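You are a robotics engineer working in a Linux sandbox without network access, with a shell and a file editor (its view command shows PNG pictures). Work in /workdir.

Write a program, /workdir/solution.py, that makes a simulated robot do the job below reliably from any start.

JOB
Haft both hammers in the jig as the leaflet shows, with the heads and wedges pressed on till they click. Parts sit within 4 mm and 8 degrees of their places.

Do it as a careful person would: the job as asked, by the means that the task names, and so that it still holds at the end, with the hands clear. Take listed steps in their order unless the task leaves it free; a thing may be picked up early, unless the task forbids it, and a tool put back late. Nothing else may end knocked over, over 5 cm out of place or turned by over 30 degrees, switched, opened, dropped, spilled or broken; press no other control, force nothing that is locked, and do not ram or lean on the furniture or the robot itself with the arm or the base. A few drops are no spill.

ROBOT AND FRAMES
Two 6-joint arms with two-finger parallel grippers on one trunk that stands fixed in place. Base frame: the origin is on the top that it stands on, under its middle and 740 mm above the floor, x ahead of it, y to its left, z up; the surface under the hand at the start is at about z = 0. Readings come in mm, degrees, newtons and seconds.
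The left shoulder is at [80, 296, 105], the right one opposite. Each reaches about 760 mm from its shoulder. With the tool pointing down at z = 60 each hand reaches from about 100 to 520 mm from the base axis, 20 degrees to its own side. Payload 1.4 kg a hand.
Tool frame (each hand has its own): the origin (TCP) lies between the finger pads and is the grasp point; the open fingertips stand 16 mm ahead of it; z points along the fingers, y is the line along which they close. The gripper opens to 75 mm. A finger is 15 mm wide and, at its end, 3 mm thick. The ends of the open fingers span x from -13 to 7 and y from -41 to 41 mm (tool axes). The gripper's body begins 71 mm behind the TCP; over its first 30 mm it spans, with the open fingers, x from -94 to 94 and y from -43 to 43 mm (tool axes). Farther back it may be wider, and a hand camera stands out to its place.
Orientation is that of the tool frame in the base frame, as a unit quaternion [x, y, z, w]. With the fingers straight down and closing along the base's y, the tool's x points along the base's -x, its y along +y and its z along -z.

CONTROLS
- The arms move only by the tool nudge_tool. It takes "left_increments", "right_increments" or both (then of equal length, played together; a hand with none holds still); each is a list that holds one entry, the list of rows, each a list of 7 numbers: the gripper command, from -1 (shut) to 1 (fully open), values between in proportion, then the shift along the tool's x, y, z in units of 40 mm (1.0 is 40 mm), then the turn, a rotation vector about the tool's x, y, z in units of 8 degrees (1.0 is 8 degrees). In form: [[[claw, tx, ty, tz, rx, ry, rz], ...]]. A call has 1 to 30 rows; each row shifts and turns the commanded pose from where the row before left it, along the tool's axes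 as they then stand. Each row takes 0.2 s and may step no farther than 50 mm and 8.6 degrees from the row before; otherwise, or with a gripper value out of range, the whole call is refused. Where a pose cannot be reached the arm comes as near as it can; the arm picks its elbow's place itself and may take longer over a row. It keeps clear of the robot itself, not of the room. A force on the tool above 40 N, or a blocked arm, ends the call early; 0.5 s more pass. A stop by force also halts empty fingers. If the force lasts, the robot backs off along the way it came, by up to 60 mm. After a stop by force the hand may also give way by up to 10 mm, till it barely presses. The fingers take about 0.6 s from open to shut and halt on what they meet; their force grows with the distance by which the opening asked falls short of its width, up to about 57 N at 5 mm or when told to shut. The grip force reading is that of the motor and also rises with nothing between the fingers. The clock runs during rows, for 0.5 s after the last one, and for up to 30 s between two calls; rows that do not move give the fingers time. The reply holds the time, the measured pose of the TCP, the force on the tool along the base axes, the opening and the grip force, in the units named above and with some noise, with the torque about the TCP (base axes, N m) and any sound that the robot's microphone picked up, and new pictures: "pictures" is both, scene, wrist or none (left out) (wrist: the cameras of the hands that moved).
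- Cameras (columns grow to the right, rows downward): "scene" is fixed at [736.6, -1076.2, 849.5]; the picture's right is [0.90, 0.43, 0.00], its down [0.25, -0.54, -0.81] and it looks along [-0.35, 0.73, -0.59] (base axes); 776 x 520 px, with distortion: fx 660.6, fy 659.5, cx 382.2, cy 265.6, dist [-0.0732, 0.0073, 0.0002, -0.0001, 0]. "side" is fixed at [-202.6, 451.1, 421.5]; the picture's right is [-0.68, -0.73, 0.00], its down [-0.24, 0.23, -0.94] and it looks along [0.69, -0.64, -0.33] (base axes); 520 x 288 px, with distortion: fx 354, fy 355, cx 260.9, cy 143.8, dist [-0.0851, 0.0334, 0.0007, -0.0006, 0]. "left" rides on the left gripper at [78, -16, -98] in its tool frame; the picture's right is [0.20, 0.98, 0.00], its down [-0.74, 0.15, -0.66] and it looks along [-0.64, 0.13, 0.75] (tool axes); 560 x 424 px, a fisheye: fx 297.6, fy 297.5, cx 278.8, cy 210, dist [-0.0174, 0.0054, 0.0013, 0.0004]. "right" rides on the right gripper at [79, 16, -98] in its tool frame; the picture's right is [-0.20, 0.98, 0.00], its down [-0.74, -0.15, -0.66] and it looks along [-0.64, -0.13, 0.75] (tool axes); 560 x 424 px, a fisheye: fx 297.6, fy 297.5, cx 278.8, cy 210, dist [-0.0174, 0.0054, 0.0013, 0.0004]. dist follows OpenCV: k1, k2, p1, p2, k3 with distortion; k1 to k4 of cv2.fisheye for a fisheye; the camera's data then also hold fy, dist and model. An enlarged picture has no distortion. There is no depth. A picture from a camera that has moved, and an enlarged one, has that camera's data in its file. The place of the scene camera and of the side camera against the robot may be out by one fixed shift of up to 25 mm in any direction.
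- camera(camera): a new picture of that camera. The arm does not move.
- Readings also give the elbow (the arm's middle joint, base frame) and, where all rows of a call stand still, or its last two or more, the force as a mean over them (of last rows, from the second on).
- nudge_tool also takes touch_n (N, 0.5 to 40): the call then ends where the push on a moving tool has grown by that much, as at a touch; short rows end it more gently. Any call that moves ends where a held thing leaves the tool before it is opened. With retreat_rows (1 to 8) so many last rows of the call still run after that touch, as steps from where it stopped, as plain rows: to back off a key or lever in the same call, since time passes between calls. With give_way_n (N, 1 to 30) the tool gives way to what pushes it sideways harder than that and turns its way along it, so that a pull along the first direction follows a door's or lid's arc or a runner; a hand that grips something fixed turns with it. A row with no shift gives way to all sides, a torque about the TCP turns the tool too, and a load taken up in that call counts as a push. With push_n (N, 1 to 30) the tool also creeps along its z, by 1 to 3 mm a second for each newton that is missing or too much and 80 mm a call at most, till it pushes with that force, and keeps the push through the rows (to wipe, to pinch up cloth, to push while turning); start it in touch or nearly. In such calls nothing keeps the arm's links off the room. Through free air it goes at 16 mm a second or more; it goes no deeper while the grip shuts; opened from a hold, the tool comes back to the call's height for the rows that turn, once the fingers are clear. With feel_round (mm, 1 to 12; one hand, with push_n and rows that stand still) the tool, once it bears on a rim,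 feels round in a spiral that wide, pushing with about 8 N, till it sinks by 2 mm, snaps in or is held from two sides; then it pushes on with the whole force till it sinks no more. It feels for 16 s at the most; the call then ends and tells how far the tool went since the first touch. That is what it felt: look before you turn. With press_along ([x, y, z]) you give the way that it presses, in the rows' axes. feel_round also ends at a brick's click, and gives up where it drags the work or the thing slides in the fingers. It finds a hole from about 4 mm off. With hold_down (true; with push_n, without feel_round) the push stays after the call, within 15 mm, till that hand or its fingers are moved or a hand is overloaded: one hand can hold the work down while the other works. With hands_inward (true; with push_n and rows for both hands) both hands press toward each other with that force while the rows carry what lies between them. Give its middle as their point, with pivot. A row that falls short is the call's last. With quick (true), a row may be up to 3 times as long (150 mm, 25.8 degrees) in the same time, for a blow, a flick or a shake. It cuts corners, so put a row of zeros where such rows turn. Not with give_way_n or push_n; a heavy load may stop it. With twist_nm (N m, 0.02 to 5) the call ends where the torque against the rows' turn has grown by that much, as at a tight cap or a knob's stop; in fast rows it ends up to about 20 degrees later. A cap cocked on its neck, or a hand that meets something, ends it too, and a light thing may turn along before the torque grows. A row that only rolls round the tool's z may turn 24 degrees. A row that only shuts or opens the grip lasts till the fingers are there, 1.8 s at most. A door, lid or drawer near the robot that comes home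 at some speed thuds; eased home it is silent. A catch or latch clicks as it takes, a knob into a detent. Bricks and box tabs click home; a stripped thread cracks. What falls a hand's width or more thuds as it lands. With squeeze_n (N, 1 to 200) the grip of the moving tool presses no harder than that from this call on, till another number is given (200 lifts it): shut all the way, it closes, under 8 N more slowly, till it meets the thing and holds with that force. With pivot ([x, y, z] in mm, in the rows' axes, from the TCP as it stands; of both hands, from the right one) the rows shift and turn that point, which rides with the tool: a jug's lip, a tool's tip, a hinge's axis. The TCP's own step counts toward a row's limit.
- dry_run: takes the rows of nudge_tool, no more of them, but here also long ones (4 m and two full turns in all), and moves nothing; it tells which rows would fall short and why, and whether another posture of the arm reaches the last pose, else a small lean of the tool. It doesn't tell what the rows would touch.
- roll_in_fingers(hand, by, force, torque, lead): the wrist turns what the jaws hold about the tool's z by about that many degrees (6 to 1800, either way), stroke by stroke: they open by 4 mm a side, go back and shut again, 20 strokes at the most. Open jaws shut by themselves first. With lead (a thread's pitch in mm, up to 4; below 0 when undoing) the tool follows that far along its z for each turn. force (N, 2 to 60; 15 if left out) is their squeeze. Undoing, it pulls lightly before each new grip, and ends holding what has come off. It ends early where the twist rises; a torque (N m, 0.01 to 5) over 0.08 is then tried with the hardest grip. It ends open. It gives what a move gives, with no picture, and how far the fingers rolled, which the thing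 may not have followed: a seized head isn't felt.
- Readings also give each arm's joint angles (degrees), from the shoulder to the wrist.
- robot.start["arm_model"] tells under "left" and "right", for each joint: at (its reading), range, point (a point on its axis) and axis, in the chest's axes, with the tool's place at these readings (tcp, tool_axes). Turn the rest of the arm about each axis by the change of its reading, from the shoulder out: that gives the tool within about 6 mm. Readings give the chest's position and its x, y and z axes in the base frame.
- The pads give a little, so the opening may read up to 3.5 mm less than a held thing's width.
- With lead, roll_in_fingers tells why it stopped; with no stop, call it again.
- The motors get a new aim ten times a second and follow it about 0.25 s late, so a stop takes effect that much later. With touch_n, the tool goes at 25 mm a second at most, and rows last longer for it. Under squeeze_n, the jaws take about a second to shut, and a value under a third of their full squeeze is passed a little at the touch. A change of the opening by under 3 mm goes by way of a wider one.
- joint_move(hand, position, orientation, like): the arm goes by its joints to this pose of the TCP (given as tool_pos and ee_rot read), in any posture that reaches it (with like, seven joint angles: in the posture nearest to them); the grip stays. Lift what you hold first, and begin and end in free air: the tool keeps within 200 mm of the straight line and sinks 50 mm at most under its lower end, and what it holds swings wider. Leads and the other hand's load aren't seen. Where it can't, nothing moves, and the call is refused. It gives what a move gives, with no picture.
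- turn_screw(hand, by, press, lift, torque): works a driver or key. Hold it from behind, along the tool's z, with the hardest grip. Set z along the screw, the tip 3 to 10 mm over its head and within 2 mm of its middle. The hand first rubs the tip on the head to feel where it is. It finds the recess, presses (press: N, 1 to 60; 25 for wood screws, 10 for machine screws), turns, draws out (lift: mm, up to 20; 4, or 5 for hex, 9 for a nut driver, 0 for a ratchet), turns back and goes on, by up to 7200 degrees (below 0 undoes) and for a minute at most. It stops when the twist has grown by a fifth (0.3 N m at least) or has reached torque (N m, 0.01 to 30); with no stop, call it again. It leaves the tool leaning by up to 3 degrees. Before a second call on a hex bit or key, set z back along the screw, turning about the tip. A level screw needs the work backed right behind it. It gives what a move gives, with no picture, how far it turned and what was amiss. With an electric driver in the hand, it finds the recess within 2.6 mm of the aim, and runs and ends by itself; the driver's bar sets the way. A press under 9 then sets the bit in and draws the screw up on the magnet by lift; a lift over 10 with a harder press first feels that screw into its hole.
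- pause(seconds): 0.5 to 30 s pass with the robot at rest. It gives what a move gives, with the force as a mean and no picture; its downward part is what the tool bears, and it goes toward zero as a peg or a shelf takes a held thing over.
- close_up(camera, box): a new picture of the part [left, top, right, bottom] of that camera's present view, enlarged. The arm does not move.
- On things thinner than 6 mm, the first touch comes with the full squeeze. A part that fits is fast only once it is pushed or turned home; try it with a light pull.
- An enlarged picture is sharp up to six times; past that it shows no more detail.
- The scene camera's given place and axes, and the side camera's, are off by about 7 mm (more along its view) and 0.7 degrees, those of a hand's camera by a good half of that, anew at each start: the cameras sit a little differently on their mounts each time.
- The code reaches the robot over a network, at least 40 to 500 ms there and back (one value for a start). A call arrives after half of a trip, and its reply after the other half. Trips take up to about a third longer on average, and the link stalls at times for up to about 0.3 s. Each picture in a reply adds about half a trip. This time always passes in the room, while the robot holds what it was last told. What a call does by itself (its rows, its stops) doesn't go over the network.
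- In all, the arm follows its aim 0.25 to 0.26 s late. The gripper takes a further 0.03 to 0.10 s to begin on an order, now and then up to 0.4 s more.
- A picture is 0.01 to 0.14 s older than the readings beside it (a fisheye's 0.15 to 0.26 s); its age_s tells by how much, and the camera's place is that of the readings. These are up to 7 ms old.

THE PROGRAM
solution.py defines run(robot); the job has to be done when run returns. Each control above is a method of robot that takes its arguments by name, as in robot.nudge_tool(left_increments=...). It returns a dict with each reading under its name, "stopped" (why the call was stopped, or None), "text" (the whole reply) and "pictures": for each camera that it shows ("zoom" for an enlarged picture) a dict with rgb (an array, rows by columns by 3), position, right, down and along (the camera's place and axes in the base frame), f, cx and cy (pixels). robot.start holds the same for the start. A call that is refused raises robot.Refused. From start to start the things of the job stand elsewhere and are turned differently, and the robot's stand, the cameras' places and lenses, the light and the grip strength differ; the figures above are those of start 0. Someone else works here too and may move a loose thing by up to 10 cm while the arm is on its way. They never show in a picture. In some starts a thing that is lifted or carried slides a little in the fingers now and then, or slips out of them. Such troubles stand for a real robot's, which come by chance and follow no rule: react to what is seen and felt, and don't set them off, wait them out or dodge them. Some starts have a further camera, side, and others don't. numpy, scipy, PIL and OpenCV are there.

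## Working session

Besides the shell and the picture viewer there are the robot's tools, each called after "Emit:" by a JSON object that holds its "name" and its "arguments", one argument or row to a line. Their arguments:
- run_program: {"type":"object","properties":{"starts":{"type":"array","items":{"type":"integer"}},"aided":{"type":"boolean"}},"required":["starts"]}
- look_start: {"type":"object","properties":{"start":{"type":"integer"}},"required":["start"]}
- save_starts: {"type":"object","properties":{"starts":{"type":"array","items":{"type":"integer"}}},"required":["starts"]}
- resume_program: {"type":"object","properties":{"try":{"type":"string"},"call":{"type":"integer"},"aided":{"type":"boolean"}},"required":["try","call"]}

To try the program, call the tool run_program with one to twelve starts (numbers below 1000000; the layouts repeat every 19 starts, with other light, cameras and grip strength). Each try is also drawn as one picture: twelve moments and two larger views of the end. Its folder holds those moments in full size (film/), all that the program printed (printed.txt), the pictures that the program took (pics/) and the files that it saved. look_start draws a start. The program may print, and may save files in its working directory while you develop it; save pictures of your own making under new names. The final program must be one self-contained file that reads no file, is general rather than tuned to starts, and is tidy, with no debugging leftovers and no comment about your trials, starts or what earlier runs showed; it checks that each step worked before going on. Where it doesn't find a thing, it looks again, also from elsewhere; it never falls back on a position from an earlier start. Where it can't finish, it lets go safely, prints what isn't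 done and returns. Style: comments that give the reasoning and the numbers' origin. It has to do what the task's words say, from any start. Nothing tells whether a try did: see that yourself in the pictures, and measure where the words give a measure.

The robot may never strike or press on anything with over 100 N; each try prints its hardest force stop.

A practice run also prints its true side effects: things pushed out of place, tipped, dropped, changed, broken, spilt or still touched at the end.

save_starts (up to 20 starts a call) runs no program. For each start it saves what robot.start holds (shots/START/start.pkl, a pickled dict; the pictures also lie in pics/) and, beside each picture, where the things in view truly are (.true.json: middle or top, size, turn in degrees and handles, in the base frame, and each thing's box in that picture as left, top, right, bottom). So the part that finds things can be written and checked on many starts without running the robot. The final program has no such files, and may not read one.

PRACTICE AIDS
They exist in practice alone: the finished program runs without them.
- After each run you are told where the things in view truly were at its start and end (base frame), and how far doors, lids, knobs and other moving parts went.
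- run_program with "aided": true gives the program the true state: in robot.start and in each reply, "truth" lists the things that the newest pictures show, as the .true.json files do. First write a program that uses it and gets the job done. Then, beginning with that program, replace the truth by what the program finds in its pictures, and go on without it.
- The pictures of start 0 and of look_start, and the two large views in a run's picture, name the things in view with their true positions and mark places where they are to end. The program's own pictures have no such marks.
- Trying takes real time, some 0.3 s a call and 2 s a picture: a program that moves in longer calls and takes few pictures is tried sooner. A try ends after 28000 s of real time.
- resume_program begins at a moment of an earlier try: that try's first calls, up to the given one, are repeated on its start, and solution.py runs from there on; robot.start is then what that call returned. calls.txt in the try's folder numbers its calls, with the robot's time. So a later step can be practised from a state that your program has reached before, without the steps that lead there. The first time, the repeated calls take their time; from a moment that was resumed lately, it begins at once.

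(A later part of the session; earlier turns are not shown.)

```bash
cd /workdir && cat src/80_job.py
```

```text
# ---------------------------------------------------------------------------
# Finding, taking and laying down
# ---------------------------------------------------------------------------

FORWARD = turn(z=90) @ LEVEL        # a level tool that points along y, closing along x
HOVER = 40.0    # from how far off a grasp is begun
ROLL = 10.0     # by how many degrees an oval shaft may roll between the pads


def hover(name):
    """A wedge needs less, and there is little room for the hand's camera behind the rack."""
    return 22.0 if "wedge" in name else HOVER


def gape(name):
    """By how much the jaws open wider than what they are to take. The rack may stand close to the jig."""
    return 15.0 if "wedge" in name or name == "rack" else 22.0


def best_of(options, slack):
    """Of (cost, option) pairs, the best one that is possible: each mm or degree by which
    slack(option) falls short of 10 adds one to its cost."""
    best, least = None, np.inf
    for cost, option in sorted(options, key=lambda pair: pair[0]):
        if cost >= least:
            break
        spare = slack(option)
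        if spare >= 0 and cost + max(10 - spare, 0) < least:
            best, least = option, cost + max(10 - spare, 0)
    return best


def raised(T, by):
    return shift(z=by) @ T


def tip_at(T, tilt=0.0):
    """The tool pose with the fingertips' leading corner at T, the tool pitched about it."""
    return T @ turn(y=tilt) @ shift(6 * np.sign(tilt), 0, -16)


def around(point, size):
    return point + size * np.array(list(itertools.product((-0.7, 0.7), (-0.7, 0.7), (-1, 1))))


def squared(name, T):
    """A thing's pose T in the tool's frame, once the jaws have centred it and turned it true."""
    axis, long = np.argmax(np.abs(T[1, :3])), np.argmax(np.ptp(SHAPES[name].corners, axis=0))
    normal = T[:3, axis] * np.sign(T[1, axis])
    twist = unit(np.cross(normal, (0, 1, 0))) * angle_between(normal, np.array([0, 1.0, 0]))
    x, y, z = apply(T, np.where(np.arange(3) == long, inv(T)[:3, 3], SHAPES[name].middle))
    return shift(x, 0, z) @ turn(*twist) @ shift(-x, -y, -z) @ T


class Hands:
    """One arm works; the other one, the helper, lends its camera."""

    def __init__(self, robot):
        self.bench = bench = Bench(robot)
        self.belief = bench.belief
        self.cameras = {arm: Camera(bench, arm.hand, arm) for arm in bench.arms}
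        self.scene, self.scene_is_true = Camera(bench, "scene"), False
        self.main, self.attempt = bench.arms[0], 0
        self.work_with(self.main)

    def work_with(self, arm):
        self.arm, self.helper = sorted(self.bench.arms, key=lambda other: other is not arm)
        self.eye, self.side_eye = self.cameras[self.arm], self.cameras[self.helper]

    def go(self, arm, T):
        q, room = arm.solve(T)
        if room < 0:
            raise Trouble(f"the {arm.hand} arm cannot reach there")
        self.bench.travel(arm, q)

    def look_at(self, camera, target, azimuth=0, elevation=50, distance=250, roll=0, past=()):
        """Takes a hand's camera to about such a view of a point, clear of the things named
        in past. The azimuth counts from the line from the arm's foot."""
        arm, space = camera.arm, Space(self.bench, camera.arm)
        azimuth += heading(target - arm.foot)

        def slack(view):
            T = camera.aimed(target, *view)
            for name in past:
                back = inv(self.bench.place(name))
                if SHAPES[name].hides(apply(back @ T, camera.mount[:3, 3]), apply(back, [target]), 14).any():
                    return -1
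            return space.slack([T], 25)

        view = best_of([(abs(a) / 3 + abs(e) / 3 + abs(d) / 12 + abs(r) / 6,
                         (azimuth + a, elevation + e, distance + d, roll + r))
                        for a in (0, -10, 10, -20, 20, -32, 32, -45, 45) for e in (0, -12, 12, -24, 24)
                        for d in (0, -45, 50, 110, 190) for r in (0, -35, 35)], slack)
        if view:
            self.go(arm, camera.aimed(target, *view))
        return bool(view)

    def watch(self, names, point, size, cameras=None, least=0.6):
        """Looks closely at the things around a point, and returns those seen. It takes two
        views to tell depth, so the scene camera stands in for a hand's that misses something.
        What is held may have slid along the pads."""
        seen, whole = set(), 0
        for camera in cameras or [self.eye, self.side_eye] + [self.scene] * self.scene_is_true:
            if whole < 2 and camera.faces(point):
                camera.shoot(around(point, size))
                found = {name for name in names if camera.see(
                    name, [spread([5, 0.3, 5, 3, 6, 0.7], self.belief[name])] * (name == self.arm.held), least)}
                seen, whole = seen | found, whole + ({names[0], names[-1]} <= found)
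        return seen

    def spot_jig(self):
        """With both hands drawn in, clear of everything, looks about for the jig."""
        for swing, arm in itertools.product((FOLDED[0], 50, -10, 75, -35), self.bench.arms):
            arm.follow([np.r_[swing, FOLDED[1:]]], rest=2)
            if self.cameras[arm].find(["jig"]) or self.scene.find(["jig"]):
                return
        raise Lost("the jig was not found")

    def find_jig(self):
        """The arm nearer to the jig is the main one. Views of the jig then tell where the scene
        camera truly is and, from several postures, the joints' errors."""
        bench = self.bench
        for arm, camera in self.cameras.items():        # back first: the leaflet may be close ahead
            arm.follow([np.r_[arm.q[0], -15, 100, 75, 90, 0], np.r_[arm.q[0], FOLDED[1:]], FOLDED], rest=2)
            camera.shoot()
            camera.see_fingers()
        self.spot_jig()
        bench.site = bench.place("jig")
        middle = apply(bench.site, (0, 0, 40))
        self.main = min(bench.arms, key=lambda arm: norm(arm.foot - middle))
        self.work_with(self.main)
        self.scene.shoot(around(middle, 200))
        self.scene_is_true = bool(self.scene.see("jig", least=0.7))
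        views = [(self.eye, view) for view in ((0, 50, 280, 0), (-25, 45, 260, -70), (25, 45, 260, 70), (0, 22, 260, 0))]
        views += [(self.side_eye, view) for view in ((0, 40, 330, 50), (0, 30, 330, -40))]
        for camera, view in views:
            if self.look_at(camera, middle, *view):
                camera.shoot()
                camera.see("jig")
        bench.site = bench.place("jig")

    def find(self, wanted, lost_at=None):
        """Sweeps the table till the wanted things are found: where one was lost, around
        the jig, then all that the arms can reach. The scene camera follows each sweep."""
        bench, fallen = self.bench, lost_at is not None
        bench.forget(wanted)

        def missing():
            return [name for name in wanted if name not in bench.things]

        def rings(centre, radii, angles):
            return [centre + apply(turn(z=angle), (r, 0, 0)) for r in radii for angle in angles]

        by_jig = apply(bench.site, [(0, -130, 0), (220, -20, 0), (-220, -20, 0), (330, -60, 0), (-330, -60, 0), (0, -220, 0),
                                    (-250, -170, 0), (250, -170, 0), (320, 90, 0), (-320, 90, 0), (0, 100, 0)])
        sweeps = [(self.eye, 55, [lost_at * [1, 1, 0]])] if fallen else []
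        sweeps += [(self.eye, 55, by_jig), (self.side_eye, 50, by_jig)]
        sweeps += [(camera, 55, rings(camera.arm.foot, (450, 240), range(-80, 81, 40))) for camera in (self.eye, self.side_eye)]
        sweeps += [(self.eye, 35, by_jig)]
        for camera, elevation, targets in sweeps:
            bench.travel(self.helper if camera is self.eye else self.arm, FOLDED)
            for target in targets:
                if missing() and self.look_at(camera, target, 0, elevation, 320):
                    camera.find(missing(), fallen)
            if missing() and self.scene_is_true:
                self.scene.find(missing(), fallen)
            if not missing():
                return
        raise Lost(f"not found: {', '.join(missing())}")

    def room_to_take(self, name, width):
        """A function that tells the slack for a grasp of the thing at some pose."""
        bench = self.bench
        floor = RACK_TOP if name in bench.racked else lowest(name, bench.place(name)) + SUNK
        space = Space(bench, self.arm, ["table"], width + gape(name), without=[name], floor=floor)
        return lambda T: space.slack([T, raised(T, hover(name))], 3 if "wedge" in name else 5)

    def confirm(self, name):
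        """Checks that a thing still is where it was, since someone else works here too. From
        some sides a thing shows poorly, so less is asked once it has been searched for anew."""
        before = self.bench.place(name)
        self.eye.shoot(apply(before, SHAPES[name].corners))
        wider, leaning = [on_table(name, before, 4, 4)], self.eye.leaning(name, before)
        if name in STROKES and name not in self.bench.racked:
            wider.append(on_table(name, before, 8, 6) + (0 if leaning is None else leaning / 4))
        if not self.eye.see(name, wider, 0.7 + 0.05 * ("wedge" in name) - 0.1 * (self.attempt > 0)):
            raise Trouble(f"the {name} is not where it was")
        if "head" in name and self.eye.sees_rolled(name):
            raise Trouble(f"the {name} lies on another side")

    def touch_down(self, T):
        """Sets the fingertips on whatever they meet within 5 mm of the pose T, without pressing."""
        arm, tips = self.arm, (0, 0, 16)
        q = arm.solve(T)[0]
        down = arm.plumb(q, tips)
        arm.straight(arm.tool(q - 7 * down), 10)
        arm.settle(arm.tool(q - 6 * down), tips, (1.2, 1.2, 1.5, 1.5, 1.5, 1.5), 4)
        arm.follow([arm.goal + down * depth for depth in (3, 6, 8, 10)], 10, rest=1)
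        arm.relax()

    def seize(self, name, grasp, width, away=UP):
        """Grips a thing. grasp is the tool's pose in the thing's frame; the hand comes from away."""
        bench, arm = self.bench, self.arm

        def off(by):
            return shift(*by * away) @ bench.place(name) @ grasp

        arm.opening = width + gape(name)
        self.go(arm, off(hover(name)))
        for thing in ["rack"] * (name in bench.racked) + [name]:
            self.confirm(thing)
        arm.straight(off(hover(name) - 10))
        if "wedge" in name and bench.place(name)[2, 2] < 0.5:       # lying, it is only 4 mm high
            self.touch_down(off(0))
        else:
            arm.straight(off(1), 10)
            arm.settle(off(0), (0, 0, 12), (1.5, 1.5, 1.2, 1.5, 1.5, 1.5), 4)
        if norm(gap(off(0), arm.tool())[:3]) > 6:
            raise Trouble(f"something is in the way of the fingers at the {name}")
        in_hand = squared(name, inv(arm.tool()) @ bench.place(name))
        arm.grip(0)
        if not 0.6 * width - 1 < arm.width < width + 2:       # the pads give, and a shaft tapers
            raise Trouble(f"the jaws did not close on the {name}")
        arm.held = name
        bench.racked.discard(name)
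        bench.put(name, in_hand, spread([1.5, 0.2, 1.5, 1.5, 2, 0.7], in_hand) + spread([0] * 5 + [0.7 * ROLL * ("shaft" in name)]))

    def take(self, name, grasp, width):
        self.seize(name, grasp, width)
        self.arm.straight(raised(self.arm.tool(self.arm.goal), hover(name)), 10, rest=2)
        self.look_in_hand()

    def look_in_hand(self):
        name = self.arm.held
        self.watch([name], apply(self.bench.place(name), SHAPES[name].middle), SHAPES[name].radius, [self.eye])

    def let_go(self, wider):
        arm = self.arm
        arm.unload()
        arm.opening = min(arm.width + 1.5 + wider, 75)
        arm.follow([arm.q], rest=3)

    def lay_down(self, where, wider):
        """Lets go of the held thing at a pose on the table, or as near as the fingertips allow."""
        arm, name = self.arm, self.arm.held
        self.go(arm, raised(where @ inv(self.belief[name]), HOVER))
        self.look_in_hand()
        T = where @ inv(self.belief[name])
        T = raised(T, max(0, 2 - apply(T, [(x, y * arm.width, 16) for x in (-6, 6) for y in (-0.5, 0.5)])[:, 2].min()))
        arm.straight(raised(T, 4), 10)
        arm.settle(T, apply(self.belief[name], SHAPES[name].middle), (3, 3, 1, 2, 2, 2), 3)
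        self.let_go(wider)

    def free_spots(self, near):
        """Poses on the table within easy reach, at a cost that grows with the way from a point."""
        foot, from_jig = self.main.foot, inv(self.bench.site)
        points = [foot + apply(turn(z=a), (r, 0, 0)) for r in (230, 270, 310, 350, 400) for a in range(-80, 81, 10)]
        return [(norm(p - near) / 60 + abs(norm(p - foot) - 310) / 30, shift(*p) @ turn(z=yaw))
                for p in points if p[0] > 130 and abs(p[1]) < 560 and apply(from_jig, p)[1] < 70
                for yaw in range(0, 360, 30)]

    def put_aside(self):
        """Lays the held thing on any free spot, any way up that the hand can manage."""
        arm, name = self.arm, self.arm.held
        space, to_tool = Space(self.bench, arm, ["table"], arm.width + gape(name)), inv(self.belief[name])
        ways = [(abs(pitch) / 3 + bool(roll), on_floor(SHAPES[name], turn(y=pitch) @ turn(x=roll) @ lying_poses(name)[0]))
                for roll in (0, 90, 180, 270) for pitch in (0, -15, 15, -30, 30)]
        options = [(cost + more, spot @ way) for cost, spot in self.free_spots(arm.tool()[:3, 3]) for more, way in ways]
        where = best_of(options, lambda T: space.slack([T @ to_tool, raised(T @ to_tool, HOVER)], 8))
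        if where is None:
            raise Trouble(f"there is no room to lay the {name} down")
        self.lay_down(where, gape(name))

    def with_either_arm(self, plan):
        """What plan() comes to for the main arm or, failing that, for the other one."""
        way = plan()
        if way is None:
            self.work_with(self.helper)
            self.bench.travel(self.helper, FOLDED)
            way = plan()
        return way

    def move(self, name, grasps, width, then, side=0, topple=0):
        """Takes a thing by the best of some grasps and lays it, rolled by side degrees from how
        it lies as a rule, on a free spot where then(its pose) leaves slack. With topple (1 or
        -1) it gets there by a quarter roll that way: it is set on an edge at 57 degrees, well
        past the 45 at which a square block tips over."""
        bench, lying = self.bench, self.bench.place(name)
        release, rest = [on_floor(SHAPES[name], turn(x=roll) @ lying_poses(name)[0]) for roll in (side - 33 * topple, side)]
        rest = shift(y=-15 * topple) @ rest
        wider, leave = (1.5, shift(z=-HOVER)) if topple else (gape(name), np.eye(4))
        spots = self.free_spots(lying[:3, 3])

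        def plan():
            to_take, left = self.room_to_take(name, width), grasps
            for _ in range(6):
                grasp = best_of(left, lambda grasp: to_take(lying @ grasp))
                if grasp is None:
                    return None
                left = [pair for pair in left if norm(gap(pair[1], grasp)[3:]) > 12]
                in_hand = squared(name, inv(grasp))
                space = Space(bench, self.arm, ["table"], width + wider, (name, in_hand))

                def slack(spot):
                    T = spot @ release @ inv(in_hand)
                    room = space.slack([T, T @ leave, raised(T, HOVER)], 8)
                    return room if room < 0 else min(room, then(spot @ rest))

                spot = best_of(spots, slack)
                if spot is not None:
                    return grasp, spot

        way = self.with_either_arm(plan)
        if way is None:
            raise Awkward(f"neither arm can take the {name} as it lies")
        self.take(name, way[0], width)
        self.lay_down(way[1] @ release, wider)
        self.arm.straight(self.arm.tool() @ leave if topple else raised(self.arm.tool(), HOVER), 6)
        bench.put(name, way[1] @ rest, on_table(name, way[1] @ rest, 4, 4))
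        self.work_with(self.main)
        bench.travel(self.helper, FOLDED)

    def sweep(self, name):
        """Pushes a thing along with the shut fingertips, toward where there is most room. That
        gets it out of a corner or off a ledge, and tips over a wedge or a head that stands on
        an edge. Returns whether there was room for it."""
        bench, solid, T = self.bench, SHAPES[name], self.bench.place(name)
        middle = apply(T, solid.middle)
        floor = bench.ground(middle[None])[0]
        tipping = T[:3, 0] * [1, 1, 0] if "wedge" in name else np.cross(UP, T[:3, 0]) * 2 * T[2, 1] * T[2, 2]
        strokes = []
        for yaw, aside in itertools.product(range(0, 360, 15), (0, -0.35, 0.35)):
            frame = shift(*middle[:2], floor) @ turn(z=yaw) @ shift(aside * solid.radius)
            behind = apply(inv(frame) @ T, solid.corners)[:, 1].min()
            ends = frame @ shift(y=behind - 11), frame @ shift(y=behind + 45)
            if bench.ground(ends[0][None, :3, 3])[0] != floor:
                continue
            reached = apply(frame, (0, 50, 10))
            cost = (8 * abs(aside) + 10 * (norm(tipping) - abs(frame[:3, 1] @ tipping))
                    - min(bench.room_at(reached, name), 50) / 2 + abs(norm(reached - self.main.foot) - 310) / 10)
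            strokes += [(cost + abs(tilt) / 4, [tip_at(end @ turn(z=flip) @ DOWN, tilt) for end in ends])
                        for flip in (0, 180) for tilt in (0, -20, 20, -40, 40)]

        def plan():
            space = Space(bench, self.arm, ["table"], 4, without=[name], floor=floor)
            return best_of(strokes, lambda ends: space.slack(
                [raised(between(*ends, share), height) for share in (0, 0.5, 1) for height in (0, HOVER)], 2))

        way = self.with_either_arm(plan)
        if way is None:
            self.work_with(self.main)
            return False
        arm = self.arm
        arm.opening = 4
        self.go(arm, raised(way[0], HOVER))
        self.touch_down(way[0])
        arm.straight(raised(way[1], arm.tool()[2, 3] - way[0][2, 3] - 1), 6)
        arm.straight(raised(way[1], HOVER))
        bench.put(name, shift(*0.8 * (way[1] - way[0])[:3, 3]) @ T, on_table(name, T, 20, 20))
        self.work_with(self.main)
        return True

    def slide_rack(self, spots, then=lambda T: 10):
        """Moves the rack, just clear of the table, to the best of some spots that leaves slack."""
        bench, arm, start = self.bench, self.arm, self.bench.place("rack")
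        bench.forget(bench.racked)
        to_take = self.room_to_take("rack", 40)
        grasps = [(abs(tilt) / 10 + abs(x) / 5, shift(x) @ turn(z=yaw) @ tip_at(shift(z=5) @ DOWN, tilt))
                  for x in (0, -26, 26) for yaw in (0, 180) for tilt in (0, -20, 20, -35, 35)]
        grasps = [(cost, grasp) for cost, grasp in grasps if to_take(start @ grasp) >= 0]

        def on_the_way(spot, grasp):
            room = to_take(spot @ grasp)
            if room < 0:
                return room
            way = [between(start @ grasp, spot @ grasp, share) for share in np.linspace(0.2, 1, 9)]
            return min(room, Space(bench, arm, ["table"], 40, ("rack", inv(grasp))).slack(way) + 5)

        def grasp_for(spot):
            return best_of(grasps, lambda grasp: on_the_way(spot, grasp))

        def slack(spot):
            room = then(spot)
            grasp = None if room < 0 else grasp_for(spot)
            return -1 if grasp is None else min(room, on_the_way(spot, grasp))

        spot = best_of(spots, slack)
        try:
            if spot is None:
                raise Trouble("there is no better place for the rack")
            grasp = grasp_for(spot)
            self.seize("rack", grasp, 40)
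            for T in (raised(start, 6), raised(spot, 6), raised(spot, 2)):
                arm.straight(T @ inv(self.belief["rack"]))
            arm.settle(spot @ inv(self.belief["rack"]), (0, 0, 12), (2, 2, 1, 2, 2, 2), 3)
            self.let_go(gape("rack"))
            arm.straight(raised(arm.tool(), HOVER))
            bench.put("rack", spot, on_table("rack", spot, 3, 3))
            self.confirm("rack")
        finally:
            bench.place_wedges()
```

```bash
cd /workdir && cat src/90_job.py | head -c 29000
```

```text
# ---------------------------------------------------------------------------
# The job
# ---------------------------------------------------------------------------

class Job(Hands):
    def __init__(self, robot):
        super().__init__(robot)
        self.done, self.rack_was = [], None
        self.to_rack = None     # while a wedge is on its way back to the rack: how it is to stand there

    def seat(self, name):
        """The pose at which a part is home. A head takes the jig's direction, as its eye lets
        it turn a little on the tenon. A wedge has less play, so it goes halfway to that."""
        hammer, jig = HAMMER_OF[name], self.bench.place("jig")
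        if name == hammer.shaft:
            return jig @ shift(hammer.socket, 0, SOCKET_FLOOR)
        if name == hammer.wedge and self.to_rack is not None:
            return self.bench.pocket(name) @ self.to_rack
        top = self.bench.place(hammer.shaft) @ shift(z=hammer.length)
        if name == hammer.head:
            return pose(apply(top, (0, 0, -hammer.head_height / 2)), jig[:3, :3])
        return top @ shift(z=-SLOT_DEPTH) @ turn(z=gap(top, jig)[5] / 2)

    def miss(self, name):
        return gap(self.seat(name), self.bench.place(name))

    def is_in(self, name):
        """Whether a part is at least started into its place."""
        miss = self.miss(name)
        return norm(miss[:2]) < 6 and -STROKES[name] < miss[2] < STROKES[name] - 1

    def leading_point(self, name):
        return np.array([0, 0, SHAPES[name].corners[:, 2].min()])

    def over(self, name, height):
        """The tool pose that holds a part so high above where it first touches."""
        return raised(self.seat(name), STROKES[name] + height) @ inv(self.belief[name])

    def enter(self, name, beside, size, within, elevation):
        """Starts the held part into its place among the things beside it, to within so many
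        mm. The last 2 mm and the first few inside are left to one joint, which the others
        cannot spoil. If it still catches on the rim, places round about are tried."""
        arm, tip = self.arm, self.leading_point(name)

        def mouth():
            return apply(raised(self.seat(name), STROKES[name]), tip)

        def look():
            seen = self.watch([*beside, name], mouth() + 8 * UP, size)
            if beside[0] not in seen:
                raise Trouble(f"the {beside[0]} is not where it was")
            return apply(self.belief[name], tip)

        self.go(arm, self.over(name, 25))
        for azimuth, ring in ((0, 0), (40, 1.5 * within), (-40, 3 * within)):
            self.look_at(self.side_eye, mouth(), azimuth, elevation, 280,
                         past=[other for other in self.bench.things if other not in (name, *beside)])
            for height in (12, 4):
                look()
                arm.straight(self.over(name, height), 10, rest=2)
            for aside in [(0, 0), *oval(ring, ring, 6 if ring else 1)]:
                point = look()
                q = arm.solve(shift(*aside) @ self.over(name, 0))[0]
                down = arm.plumb(q, point)
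                arm.settle(arm.tool(q - 2 * down), point, (within, within, 1.0, 1.5, 1.5, 2), 8)
                arm.follow([arm.goal + down * depth for depth in (2, 4, 6, 8, 9)], 10, rest=1)
                if mouth()[2] - apply(arm.tool(), point)[2] > 3.5:
                    return
                arm.goal = arm.q
                arm.follow([arm.q - 4 * down], 10, rest=1)
            arm.straight(self.over(name, 25))
            self.belief.loosen(name, spread([1.5, 0.3, 1.5, 1, 1, 1], self.belief[name]))
        raise Trouble(f"the {name} did not go in")

    def lower(self, name, stride):
        """Lowers the held part toward its seat and turns it true, each stride from where the
        last one has left it, so that no strain builds up."""
        arm, tip, short = self.arm, self.leading_point(name), np.inf
        while True:
            T = self.seat(name)
            off = apply(self.bench.place(name), tip) - apply(T, tip)
            if short - off[2] < 1 or off[2] < 1.5 and short < np.inf:
                return
            arm.goal, short = arm.q, off[2]
            arm.straight(shift(*off - min(stride, short) * UP) @ T @ inv(self.belief[name]), 6)

    def press(self, name, q, point, most=32, way=-UP):
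        """From the joint angles q, presses with a point of the tool, harder and harder, till the
        part clicks or the arm can do no more."""
        arm = self.arm
        arm.goal, arm.lead, most = q, np.zeros(6), min(most, arm.might(q, way, point))
        with contextlib.suppress(Trouble):
            for force in [*range(4, most, 4), most]:
                if name not in self.bench.clicked:
                    arm.follow([q], 14, force * unit(way), point, rest=1)
        arm.follow([arm.q], 14, rest=2)

    def release(self, name):
        """Lets go of a part in its place and draws the hand back."""
        bench, arm = self.bench, self.arm
        self.let_go(gape(name))
        bench.put(name, lambda: self.seat(name), spread([0.5, 0.5, 3, 1, 1, 4]))
        if self.to_rack is not None:
            self.to_rack = None
            bench.racked.add(name)
            bench.place_wedges()
        arm.straight(raised(arm.tool(), HOVER) if "wedge" in name else arm.tool() @ shift(z=-HOVER))

    def sits(self, name):
        """Of the 4 mm and 8 degrees allowed, some are kept for the error of measuring; fewer
        if a part has been set anew and is still no better."""
        miss, (mm, degrees) = self.miss(name), (2.5, 5) if self.attempt < 3 else (3.3, 7)
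        return norm(miss[:3]) < mm and norm(miss[3:]) < degrees

    def measure(self, name, beside, size):
        """Looks how a part sits in its place."""
        top = apply(self.seat(name), (0, 0, SHAPES[name].corners[:, 2].max() - size / 4))
        if name not in self.watch([*beside, name], top, size):
            self.look_at(self.eye, top, 0, 25, 170)
            if name not in self.watch([*beside, name], top, size):
                raise Trouble(f"the {name} is not seen in its place")

    def check(self, name):
        """Judges a part as it has been measured. A wedge that has clicked is fast as it is."""
        clicked, miss = name in self.bench.clicked, self.miss(name)
        if not (clicked or "shaft" in name or self.attempt >= 3 and miss[2] < 0.7):
            raise Trouble(f"the {name} has not clicked")
        if not (self.sits(name) or clicked and "wedge" in name):
            raise Trouble(f"the {name} sits {norm(miss[:3]):.1f} mm and {norm(miss[3:]):.1f} degrees off")

    def see_slot(self, name):
        """An oval's outline tells little of how it has rolled between the pads; the slot in its top
        tells it well. Over the jig, the top is too high for the helper, so it is leant toward it."""
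        if not self.is_in(name):
            T, space, (along, ahead) = self.over(name, 25), Space(self.bench, self.arm), self.seat(name)[:3, :2].T
            axis = ahead * np.sign(along @ (self.helper.foot - T[:3, 3]))
            leant = best_of([(back / 30 - lean / 5, shift(*T[:3, 3] - back * ahead) @ turn(*lean * axis) @ shift(*-T[:3, 3]) @ T)
                             for lean in (45, 30, 15) for back in (0, 40)], lambda T: space.slack([T], 15))
            self.go(self.arm, T if leant is None else leant)
        top = apply(self.bench.place(name), (0, 0, HAMMER_OF[name].length - 8))
        self.look_at(self.side_eye, top, 0, 30, 190)
        self.watch([name], top, 25, [self.side_eye])

    def stand_shaft(self, name):
        bench, arm, hammer = self.bench, self.arm, HAMMER_OF[name]

        def grasp_at(height, tilt):
            return tip_at(shift(0, hammer.butt[1] / 2 - 3.5, height) @ FORWARD, tilt)

        width, seat, standing = hammer.butt[0] - 1.5, self.seat(name), self.is_in(name)
        if bench.place(name)[2, 1] > 0.5:
            bench.put(name, lambda: bench.place(name) @ turn(z=180), 0.0)
        to_take, at_jig = self.room_to_take(name, width), Space(bench, arm, opening=width + gape(name), without=[name])

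        def slack(grasp):
            way = [seat @ turn(z=roll) @ grasp @ shift(z=-back) for roll in (-ROLL, ROLL) for back in (0, HOVER / 2, HOVER)]
            return at_jig.slack([raised(seat @ grasp, STROKES[name] + 25), *way], 3)

        # A low grasp with the tool nose down lets the hand's camera see the butt.
        grasps = [(abs(tilt - 15) / 4 + abs(height - 85) / 10, grasp_at(height, tilt))
                  for tilt in range(-25, 36, 5) for height in range(85, 165, 10)]
        grasp = best_of(grasps, slack)
        if grasp is None:
            raise Trouble("the jig is out of reach")
        if standing:
            self.seize(name, grasp, width, -(seat @ grasp)[:3, 2])
            self.see_slot(name)
        else:
            direct = best_of(grasps, lambda grasp: min(to_take(bench.place(name) @ grasp), slack(grasp)))
            if direct is None:      # it lies too far out, or the wrong way round
                self.move(name, [(abs(tilt) / 8 + abs(height - 115) / 10, grasp_at(height, tilt) @ turn(z=flip))
                                 for tilt in range(-40, 41, 10) for height in range(55, 170, 20) for flip in (0, 180)],
                          width, lambda T: to_take(T @ grasp))
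            self.take(name, grasp if direct is None else direct, width)
            self.see_slot(name)
            self.enter(name, ["jig"], 45, 0.6, 28)
        self.lower(name, 12)
        self.release(name)
        self.watch([name], apply(seat, (0, 0, 150)), 150)
        top = apply(seat, (0, 0, hammer.length - 8))        # along the slot, where the shade in it does not mislead
        self.look_at(self.eye, top, heading(seat[:3, 1]) - heading(top - arm.foot), 30, 150)
        self.measure(name, [], 25)
        self.check(name)

    def lay_ready(self, name, grasp):
        """Gets a head to lie on its side, the one that is to face the leaflet, where the hand
        can take it by a grasp. From any other side it is toppled there."""
        bench, hammer = self.bench, HAMMER_OF[name]
        to_take = self.room_to_take(name, hammer.head_height)
        while True:
            roll = heading(bench.place(name)[2, [2, 1]])
            side = 90 * round(roll / 90)
            if abs(roll - side) > 35:
                raise Awkward(f"the {name} stands on an edge")
            if side == -90 and to_take(bench.place(name) @ grasp) >= 0:
                return
            topple = {-90: 0, 0: -1, 90: -1}.get(side, 1)
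            after = wrap(side + 90 * topple)
            grasps = [(abs(pitch) / 6 + abs(roll) / 2, turn(x=-side) @ turn(z=yaw) @ tip_at(
                shift(-4 + pitch / 6, 0, 9.5 - hammer.head_height / 2 + abs(roll) / 6) @ DOWN @ turn(x=roll), pitch))
                      for yaw in (0, 180) for pitch in range(-45, 36, 5) for roll in (0, -8, 8, -16, 16, -24, 24)]
            self.move(name, grasps, hammer.head_height if side % 180 else hammer.head_width,
                      lambda T: to_take(T @ grasp) if after == -90 else 10, after, topple)
            if after == -90:
                return

    def mount_head(self, name):
        """The wrist cannot point down at the height of the shafts' tops, so a head has to come
        in a level hand, held by its eye faces. For that it is taken as it lies on its side."""
        bench, hammer = self.bench, HAMMER_OF[name]
        grasp = tip_at(shift(-27, hammer.head_width / 2 - 3.5) @ turn(x=-90))
        if self.is_in(name):
            self.seize(name, grasp, hammer.head_height, -self.seat(name)[:3, 1])
        else:
            self.lay_ready(name, grasp)
            self.take(name, grasp, hammer.head_height)
            self.enter(name, [hammer.shaft], 55, 0.4, -6)
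        self.lower(name, 8)
        self.press(name, self.arm.q, self.belief[name][:3, 3], 8)
        self.release(name)
        self.belief.loosen(hammer.shaft, spread([0.3, 0.3, 0.3, 0.5, 0.5, 3]))
        if name not in bench.clicked:
            self.drive_home(name)
        self.measure(name, [hammer.shaft], 70)
        if name not in bench.clicked and self.miss(name)[2] < 2:
            self.seize(name, grasp, hammer.head_height, -self.seat(name)[:3, 1])
            self.pull(name)
            self.measure(name, [hammer.shaft], 70)
        self.check(name)

    def pull(self, name):
        """Lifts a head that has gone all the way down without a click. If the shaft comes with
        it, it is fast after all. If not, it has turned over in a fall, which does not show."""
        bench, arm, shaft = self.bench, self.arm, HAMMER_OF[name].shaft
        home, neck = arm.tool(), apply(self.seat(name), (0, 0, 10))
        arm.straight(self.over(name, 10), 6, rest=2)
        self.belief.loosen(shaft, spread([1, 1, 25, 1, 1, 3]))
        seen = self.watch([shaft], neck, 70)
        fast = self.miss(shaft)[2] > 15
        bench.put(shaft, lambda: self.seat(shaft), spread([0.5, 0.5, 0.3, 0.5, 0.5, 4]))
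        if seen and not fast:
            bench.put(name, lambda: self.belief[name] @ turn(x=180), 0.0)
            raise Trouble(f"the {name} is upside down")
        if fast:
            bench.clicked.add(name)
        arm.straight(home, 6)
        self.release(name)

    def drive_home(self, name):
        """A tight head takes some 20 N, more than a level hand can give. So the fingertips press
        from above, on either side of the eye, where the tenon does not come through. Pushing
        a little away from the robot as well eases the wrist."""
        arm, hammer, tips = self.arm, HAMMER_OF[name], np.array([6, 0, 16.0])
        opening = 0.85 * hammer.butt[0]
        space = Space(self.bench, arm, [name, hammer.shaft], opening)

        def on_top(hold, height=0):
            return raised(self.seat(name) @ hold, hammer.head_height / 2 + height)

        holds = [(abs(yaw) / 10, turn(z=90 + yaw) @ tip_at(DOWN, tilt)) for yaw in range(-30, 31, 10) for tilt in range(-60, -24, 5)]
        hold = best_of([(cost - arm.might(arm.solve(on_top(hold))[0], -UP, tips), hold) for cost, hold in holds],
                       lambda hold: space.slack([on_top(hold), on_top(hold, 35)]))
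        if hold is None:
            raise Trouble(f"the top of the {name} is out of reach")
        arm.opening = opening
        self.go(arm, on_top(hold, 35))
        if name not in self.watch([hammer.shaft, name], self.seat(name)[:3, 3], 65) or not self.is_in(name):
            raise Trouble(f"the {name} is not seen on its shaft")
        arm.straight(on_top(hold, 15), 10, rest=2)
        arm.settle(on_top(hold, 14), tips, (1, 1, 2, 2, 2, 2), 3)
        arm.straight(on_top(hold), 8)
        q, ahead = arm.goal, unit(on_top(hold)[:3, 2] * [1, 1, 0])
        for lean in (0, 0.15, 0.15):
            self.press(name, q, tips, way=lean * ahead - UP)
        arm.straight(on_top(hold, HOVER))
        self.belief.loosen(name, spread([0.3, 0.3, 4, 0.5, 0.5, 3]))
        self.belief.loosen(hammer.shaft, spread([0.3, 0.3, 0.3, 0.5, 0.5, 3]))

    def shift_rack(self, then):
        """Slides the rack to the nearest place T where then(T, space) leaves a good slack."""
        bench, rack = self.bench, self.bench.place("rack")
        self.answer_for_rack()
        space = Space(bench, self.arm, ["table"], 13 + gape("wedge"), without=["rack", *bench.racked])
        self.slide_rack([(np.hypot(x, y) / 20 + abs(yaw) / 15, shift(x, y) @ rack @ turn(z=yaw))
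                         for x in range(-160, 161, 20) for y in range(-160, 161, 20) for yaw in (0, -20, 20)],
                        lambda T: then(T, space))

    def make_room(self, name):
        """Takes the rack away from a thing that it hems in."""
        place = self.bench.place(name)[:2, 3]
        if norm(self.bench.place("rack")[:2, 3] - place) > 100:
            raise Lost(f"the {name} is out of reach")
        self.bench.travel(self.helper, FOLDED)
        self.shift_rack(lambda T, space: norm(T[:2, 3] - place) - 120)

    def rack_wedge(self, name):
        """A fallen wedge can only be pinched by its edges, and a hand that holds it so cannot
        reach the slot. It is stood in the rack again. Standing it up turns the hand by a right
        angle, which the table allows only from about half of that, one way or the other."""
        bench, arm, width = self.bench, self.arm, np.ptp(SHAPES[name].corners[:, 1])

        def pinch(tilt, yaw, at=WEDGE_LENGTH - 7):      # with the fingertips on the table
            return shift(2.3, 0, at) @ turn(y=-90) @ turn(z=yaw) @ tip_at(DOWN, tilt)

        def to_stand(option, rack, space):
            T = rack @ shift(HAMMER_OF[name].slot, 0, RACK_FLOOR) @ option[1] @ option[0]
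            return space.slack([T, raised(T, HOVER)], 1)

        def possible(options):
            space = Space(bench, arm, ["rack"], width + gape(name), without=[name])
            return [(cost, option) for cost, option in options if to_stand(option, bench.place("rack"), space) >= 0]

        def best_option():
            to_take = self.room_to_take(name, width)
            return best_of(options, lambda option: to_take(bench.place(name) @ option[0]))

        if not arm.held:
            if abs(bench.place(name)[2, 0]) < 0.95:
                raise Awkward(f"the {name} does not lie flat")
            options = [(0, (pinch(*way), turn(z=flip))) for way in ((-42, 180), (-45, 180), (30, 0), (32, 0)) for flip in (0, 180)]
            if not possible(options):
                self.shift_rack(lambda T, space: max(to_stand(option, T, space) for _, option in options) - 2)
            options = possible(options)
            if not best_option():
                to_take = self.room_to_take(name, width)
                self.move(name, [(abs(tilt) / 8, pinch(tilt, yaw, WEDGE_LENGTH / 2)) for tilt in range(-40, 31, 10) for yaw in (0, 180)],
                          width, lambda T: max([to_take(T @ option[0]) for _, option in options], default=-1))
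            option = best_option()
            if not option:
                raise Trouble(f"the {name} cannot be taken as it lies")
            self.to_rack = option[1]
            self.take(name, option[0], width)
        if not self.is_in(name):
            self.enter(name, ["rack"], 45, 0.7, 30)
        self.lower(name, 6)
        self.release(name)

    def set_wedge(self, name):
        """A wedge is taken by its flat faces, with the tool already tilted as far as it has to
        be up at the head. Where the rack stands too near the arm's foot for that, it is moved."""
        bench, arm, hammer = self.bench, self.arm, HAMMER_OF[name]
        if self.to_rack is not None or not (arm.held or name in bench.racked or self.is_in(name)):
            self.rack_wedge(name)
        seat, at_jig = self.seat(name), Space(bench, arm, [hammer.head, hammer.shaft], 4 + gape(name), without=[name])
        grasps = [(abs(tilt + 45) / 4, turn(z=90) @ tip_at(shift(z=WEDGE_LENGTH - 10) @ DOWN, tilt))
                  for tilt in range(-60, -24, 5)]
        grasps = [(cost, grasp) for cost, grasp in grasps if at_jig.slack([seat @ grasp, raised(seat @ grasp, HOVER)]) > 0
                  and arm.might(arm.solve(seat @ grasp)[0], -UP, (0, 0, 10)) >= 15]
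        if not grasps:
            raise Trouble("the jig is out of reach")
        options = [(cost, (turn(z=flip), grasp)) for cost, grasp in grasps for flip in (0, 180)]

        def best_option():
            to_take = self.room_to_take(name, 4)
            return best_of(options, lambda option: to_take(bench.place(name) @ option[0] @ option[1]))

        def from_rack(rack, space):
            return min(max(space.slack([T, raised(T, hover(name))]) for T in (
                rack @ shift(HAMMER_OF[wedge].slot, 0, RACK_FLOOR) @ flip @ grasp for _, (flip, grasp) in options))
                for wedge in bench.racked) - 6

        if self.is_in(name) and not arm.held:
            self.seize(name, min(grasps, key=lambda pair: pair[0])[1], 4)
        elif not arm.held:
            option = best_option() or self.shift_rack(from_rack) or best_option()
            if not option:
                raise Trouble(f"the {name} is out of reach")
            bench.put(name, lambda: bench.place(name) @ option[0], 0.0)
            self.take(name, option[1], 4)
        if not self.is_in(name):
            self.enter(name, [hammer.head, hammer.shaft], 35, 0.7, 25)
        self.lower(name, 6)
        self.press(name, arm.q, self.belief[name][:3, 3])
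        self.release(name)
        self.measure(name, [hammer.head, hammer.shaft], 40)
        self.check(name)

    def return_rack(self, _):
        self.slide_rack([(np.hypot(x, y) / 2, shift(x, y) @ self.rack_was) for x in (-15, 0, 15) for y in (-15, 0, 15)])

    def free_hand(self):
        """After a mishap: leaves what is held in a safe place and gets the hand clear. Only a
        wedge stays in the hand, since it is hard to pick up from the table."""
        arm = self.arm
        with contextlib.suppress(Trouble):
            arm.follow([arm.q], rest=2)     # tells whether the load is still there
        if arm.held in STROKES and self.is_in(arm.held):
            self.release(arm.held)
        elif arm.held and "wedge" not in arm.held:
            self.put_aside()
        elif not arm.held and arm.opening == 0:     # the jaws may have caught something all the same
            self.let_go(10)
        space = Space(self.bench, arm)
        if space.clearance(arm.q) < 15:
            ways = [raised(arm.tool() @ shift(z=-back), up) for back, up in ((0, 30), (30, 0), (20, 20), (0, 0))]
            with contextlib.suppress(Trouble):
                arm.straight(max(ways[:1 if arm.held else None], key=lambda T: space.slack([T])), 10)
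        self.work_with(self.main)

    def stays(self, name, cameras):
        """Whether one of some cameras sees the jig or the rack about where it was."""
        before = self.bench.place(name)
        middle = apply(before, SHAPES[name].middle)
        for camera in cameras:
            if camera is self.scene or self.look_at(camera, middle, 0, 45, 330):
                camera.shoot(around(middle, SHAPES[name].radius + 20))
                if camera.see(name, [on_table(name, before, 5, 3)], 0.7):
                    return True
        return False

    def check_jig(self):
        """If the jig has been moved, finds it again. The parts in it have gone with it."""
        bench, things = self.bench, self.bench.things[:]
        if not self.stays("jig", [self.scene] * self.scene_is_true + [self.side_eye]):
            for arm in bench.arms:
                bench.travel(arm, FOLDED)
            bench.forget(["jig", *self.done])
            try:
                self.spot_jig()
            finally:
                bench.things = things
        for name in self.done:
            bench.put(name, lambda: self.seat(name), spread([0.4, 0.4, 0.3, 0.4, 0.4, 4]))

    def find_rack(self):
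        """Finds the rack again. Till it is found, it counts as standing where it stood."""
        bench, things = self.bench, self.bench.things[:]
        bench.forget(bench.racked)
        try:
            self.find(["rack"], bench.place("rack")[:3, 3])
        finally:
            bench.things = things

    def answer_for_rack(self):
        """The rack may have been pushed, or is about to be. It is to end where it stood before."""
        self.rack_was = self.bench.place("rack") if self.rack_was is None else self.rack_was

    def is_at(self, name, place):
        """Looks whether a part is at place(), or a little higher. The rim of an empty slot looks
        like the top of a wedge that is sunk into it."""
        top = apply(place(), (0, 0, SHAPES[name].corners[:, 2].max()))
        self.bench.put(name, lambda: raised(place(), 3), spread([0.7, 0.7, 4, 3, 3, 4]))
        self.look_at(self.eye, top, 0, 25, 200)
        seen = self.watch([name], top, min(1.5 * SHAPES[name].radius, 60), least=0.75 if "wedge" in name else 0.6)
        return name in seen and gap(place(), self.bench.place(name))[2] > -3

    def locate(self, name):
        """Finds out where a part has got to: into its place, into the rack or onto the table."""
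        bench, last = self.bench, self.bench.place(name)

        def is_near(place):
            off = (last - place())[:3, 3]
            return norm(off[:2]) < 30 and off[2] > -15 and abs(last[2, 2]) > 0.7

        self.to_rack = None
        if is_near(lambda: self.seat(name)) and self.is_at(name, lambda: self.seat(name)):
            return
        if "wedge" in name:
            at_rack = is_near(lambda: bench.pocket(name))
            bench.forget([name])
            self.find_rack()
            if at_rack and self.is_at(name, lambda: bench.pocket(name)):
                bench.racked.add(name)
                return
            bench.racked.discard(name)
        self.find([name], last[:3, 3])
        if "head" in name and bench.place(name)[2, 1:3] @ last[2, 1:3] < -0.5:     # likely, the same side is still up
            bench.put(name, lambda: bench.place(name) @ turn(x=180), 0.0)

    def recover(self, name, trouble):
        """Gets ready for another attempt: what has gone wrong may have moved more than the part."""
        bench = self.bench
        self.free_hand()
        self.check_jig()
        if name == "rack" or self.arm.held:
            if name == "rack" or self.to_rack is not None:
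                self.find_rack()
            return
        last = bench.place(name)
        self.locate(name)
        if "wedge" not in name:
            self.answer_for_rack()
            with contextlib.suppress(Lost):
                if not self.stays("rack", [self.eye]):
                    self.find_rack()
        if isinstance(trouble, Awkward) and norm(gap(last, bench.place(name))[:3]) < 20:
            if not self.sweep(name):
                self.make_room(name)
            self.locate(name)

    def insist(self, step, name):
        troubles = []
        for self.attempt in range(14):
            try:
                if troubles:
                    self.recover(name, troubles[-1])
                self.bench.travel(self.helper, FOLDED)
                self.bench.listen_for = name
                return step(name)
            except (Trouble, np.linalg.LinAlgError) as trouble:
                print(f"Trouble with the {name}: {trouble}.")
                troubles.append(trouble)
                if sum(isinstance(trouble, Lost) for trouble in troubles) == 2:
                    break
        raise Trouble(f"the {name} could not be put in its place")

    def do(self):
        """The leaflet's order: both shafts, both heads, both wedges. The hammer farther from
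        the helper comes first each time, so that the other does not block its view."""
        self.find_jig()
        self.find(["rack"] + [name for hammer in HAMMERS for name in (hammer.shaft, hammer.head)])
        hammers = sorted(HAMMERS, key=lambda hammer: -norm(self.seat(hammer.shaft)[:3, 3] - self.helper.foot))
        for k, step in enumerate((self.stand_shaft, self.mount_head, self.set_wedge)):
            for hammer in hammers:
                self.insist(step, hammer[k])
                self.done.append(hammer[k])
        for hammer in hammers:      # pressing the wedge may have turned a hammer in its socket
            if abs(self.miss(hammer.head)[5]) > 6:
                self.insist(self.mount_head, hammer.head)

    def clear_up(self):
        self.free_hand()
        if self.arm.held:
            self.put_aside()
            self.free_hand()
        if self.rack_was is not None:       # half of the 5 cm and 30 degrees allowed
            off = gap(self.rack_was, self.bench.place("rack"))
            if norm(off[:3]) > 25 or norm(off[3:]) > 15:
                self.insist(self.return_rack, "rack")

    def withdraw(self):
        for _ in range(3):
            with contextlib.suppress(Trouble):
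                self.free_hand()
                for arm in (self.helper, self.arm):
                    self.bench.travel(arm, FOLDED)
                return
        raise Trouble("the hands could not be drawn back")


def run(robot):
    job = Job(robot)
    for part in (job.do, job.clear_up, job.withdraw):
        try:
            part()
        except (Trouble, np.linalg.LinAlgError) as trouble:
            print(f"Stopped: {trouble}.")
    left = [name for name in STROKES if name not in job.done]
    print(f"Not done: {', '.join(left)}." if left else "Both hammers are hafted.")
```

```bash
cd /workdir && cat src/90_job.py | tail -c +29001; cat /tmp/t9.py; cat t7.py
```

```text
import sys; sys.path.insert(0,'/workdir')
src=open('/workdir/t7.py').read().split('for i in range(int(sys.argv')[0]; exec(src)
_r=Space.route
def route(s,a,b,m):
    r=_r(s,a,b,m)
    if r is None: print('no route',a.round(),b.round(),m,s.clearance(a),s.clearance(b),s.arm.tool(a)[:3,3],s.arm.tool(b)[:3,3])
    return r
Space.route=route
for i in map(int,sys.argv[1:]):
    th,J=layout(i); lay.things=lambda k:th
    job=make(0); b=job.bench; job.grasps=[]; name='cross pein head'; b.listen_for=name
    for h in HAMMERS:
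        for n in h[:2]:
            if n!=name: b.put(n,job.seat(n),spread([1]*6)); job.done.append(n)
    print(i,b.place(name)[:3,3],heading(b.place(name)[:3,0])); r=''
    for _ in range(6):
        try:
            try: job.mount_head(name); r+='ok'; break
            except Awkward:
                job.free_hand(); sw=job.sweep(name); r+="sweep " if sw else "room "; sw or job.make_room(name); b.travel(job.helper,FOLDED)
        except Trouble as e:
            r+='! '+str(e)
            try: job.free_hand(); b.travel(job.helper,FOLDED)
            except Trouble as e: r+='!! '+str(e); break
    print(r)
"""mock: random layouts"""
import sys; sys.path.insert(0,'/workdir')
import t2,mock,lay
from t2 import *
JIGS=[(402,-135,-45),(332,-135,-45),(367,-170,-45),(367,-100,-45),(402,-205,-45),(332,-205,-45),(297,-100,-45),(437,-170,-45),(332,-65,-45),
      (360,93,-135),(360,163,-135),(395,128,-135),(325,128,-135),(430,163,-135),(395,198,-135),(325,58,-135),(430,93,-135),(290,93,-135),
      (339,-230,-90),(339,230,-90),(389,-230,-90),(339,-180,-90),(389,-280,-90),(339,170,-90),(389,300,-90),(339,-330,-90),(439,-230,-90),(389,-130,-90),(389,120,-90)]
_things=lay.things
def layout(seed):
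    rng=np.random.default_rng(seed); x,y,a=JIGS[seed%len(JIGS)]; J=shift(x,y)@turn(z=a); th={}; pts=[]
    feet=np.array([[60,300*s+d,0] for s in(1,-1) for d in(-90,0,90)]+[[0,0,0]])
    def add(n,T,force=False):
        S=SHAPES[n]; c=apply(lying_poses(n)[0],S.corners); h=np.ptp(c,axis=0)/2
        P=apply(T,np.array([[i,j,0] for i in np.linspace(-1,1,15) for j in np.linspace(-1,1,5)])*h)
        r=min(norm(T[:3,3]-[60,300*s,0]) for s in(1,-1))
        if not force and (any(norm(P[:,None]-Q).min()<(10 if n=='rack' else 18) for Q in pts) or norm(P[:,None]-feet).min()<70 or r>630 or T[0,3]<80): return False
        pts.append(P); th[TN[n]]=dict(centre=T[:3,3],yaw=heading(T[:3,0])-(90 if 'shaft' in n else 0)); return True
    add('jig',J,1); add('ash shaft',J@shift(163,8)@turn(z=90+180*0),1); th[TN['ash shaft']]['yaw']=a
    def tr(n,f):
        for _ in range(300):
            if add(n,J@f()): return
        raise ValueError(n)
    u=rng.uniform
    tr('hickory shaft',lambda:shift(u(-210,-155),u(-105,75))@turn(z=90+u(-10,25)))
    tr('rack',lambda:shift(u(-85,80),u(-160,-88))@turn(z=u(-35,35)))
    tr('ball pein head',lambda:shift(u(-400,-230),u(-195,95))@turn(z=u(0,360)))
    tr('cross pein head',lambda:(shift(u(250,355),u(-120,130)) if u()<.8 else shift(u(-60,70),u(-220,-200)))@turn(z=u(0,360)))
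    return th,J
for i in range(int(sys.argv[1]),int(sys.argv[2])):
    try: th,J=layout(i)
    except ValueError as e: print(i,'no layout',e); continue
    lay.things=lambda k:th
    job=make(0); t=time.time(); out=t2.out=[]; job.grasps=[]; job.mights=[]
    d=' '.join(f"{n[0]}{apply(inv(J),job.bench.place(n)[:3,3]+0)[:2].round().astype(int)}" for n in('rack','ball pein head','cross pein head'))
    try: job.do(); job.clear_up(); job.withdraw()
    except Trouble as e: out.append('!!'+str(e))
    print(i,JIGS[i%len(JIGS)],'r%.0f'%norm(J[:3,3]-job.main.foot),d,*[o for o in out if o[0]=='!'],sum(g[0]=='rack' for g in job.grasps),job.mights,f'{time.time()-t:.0f}s',flush=True)
```

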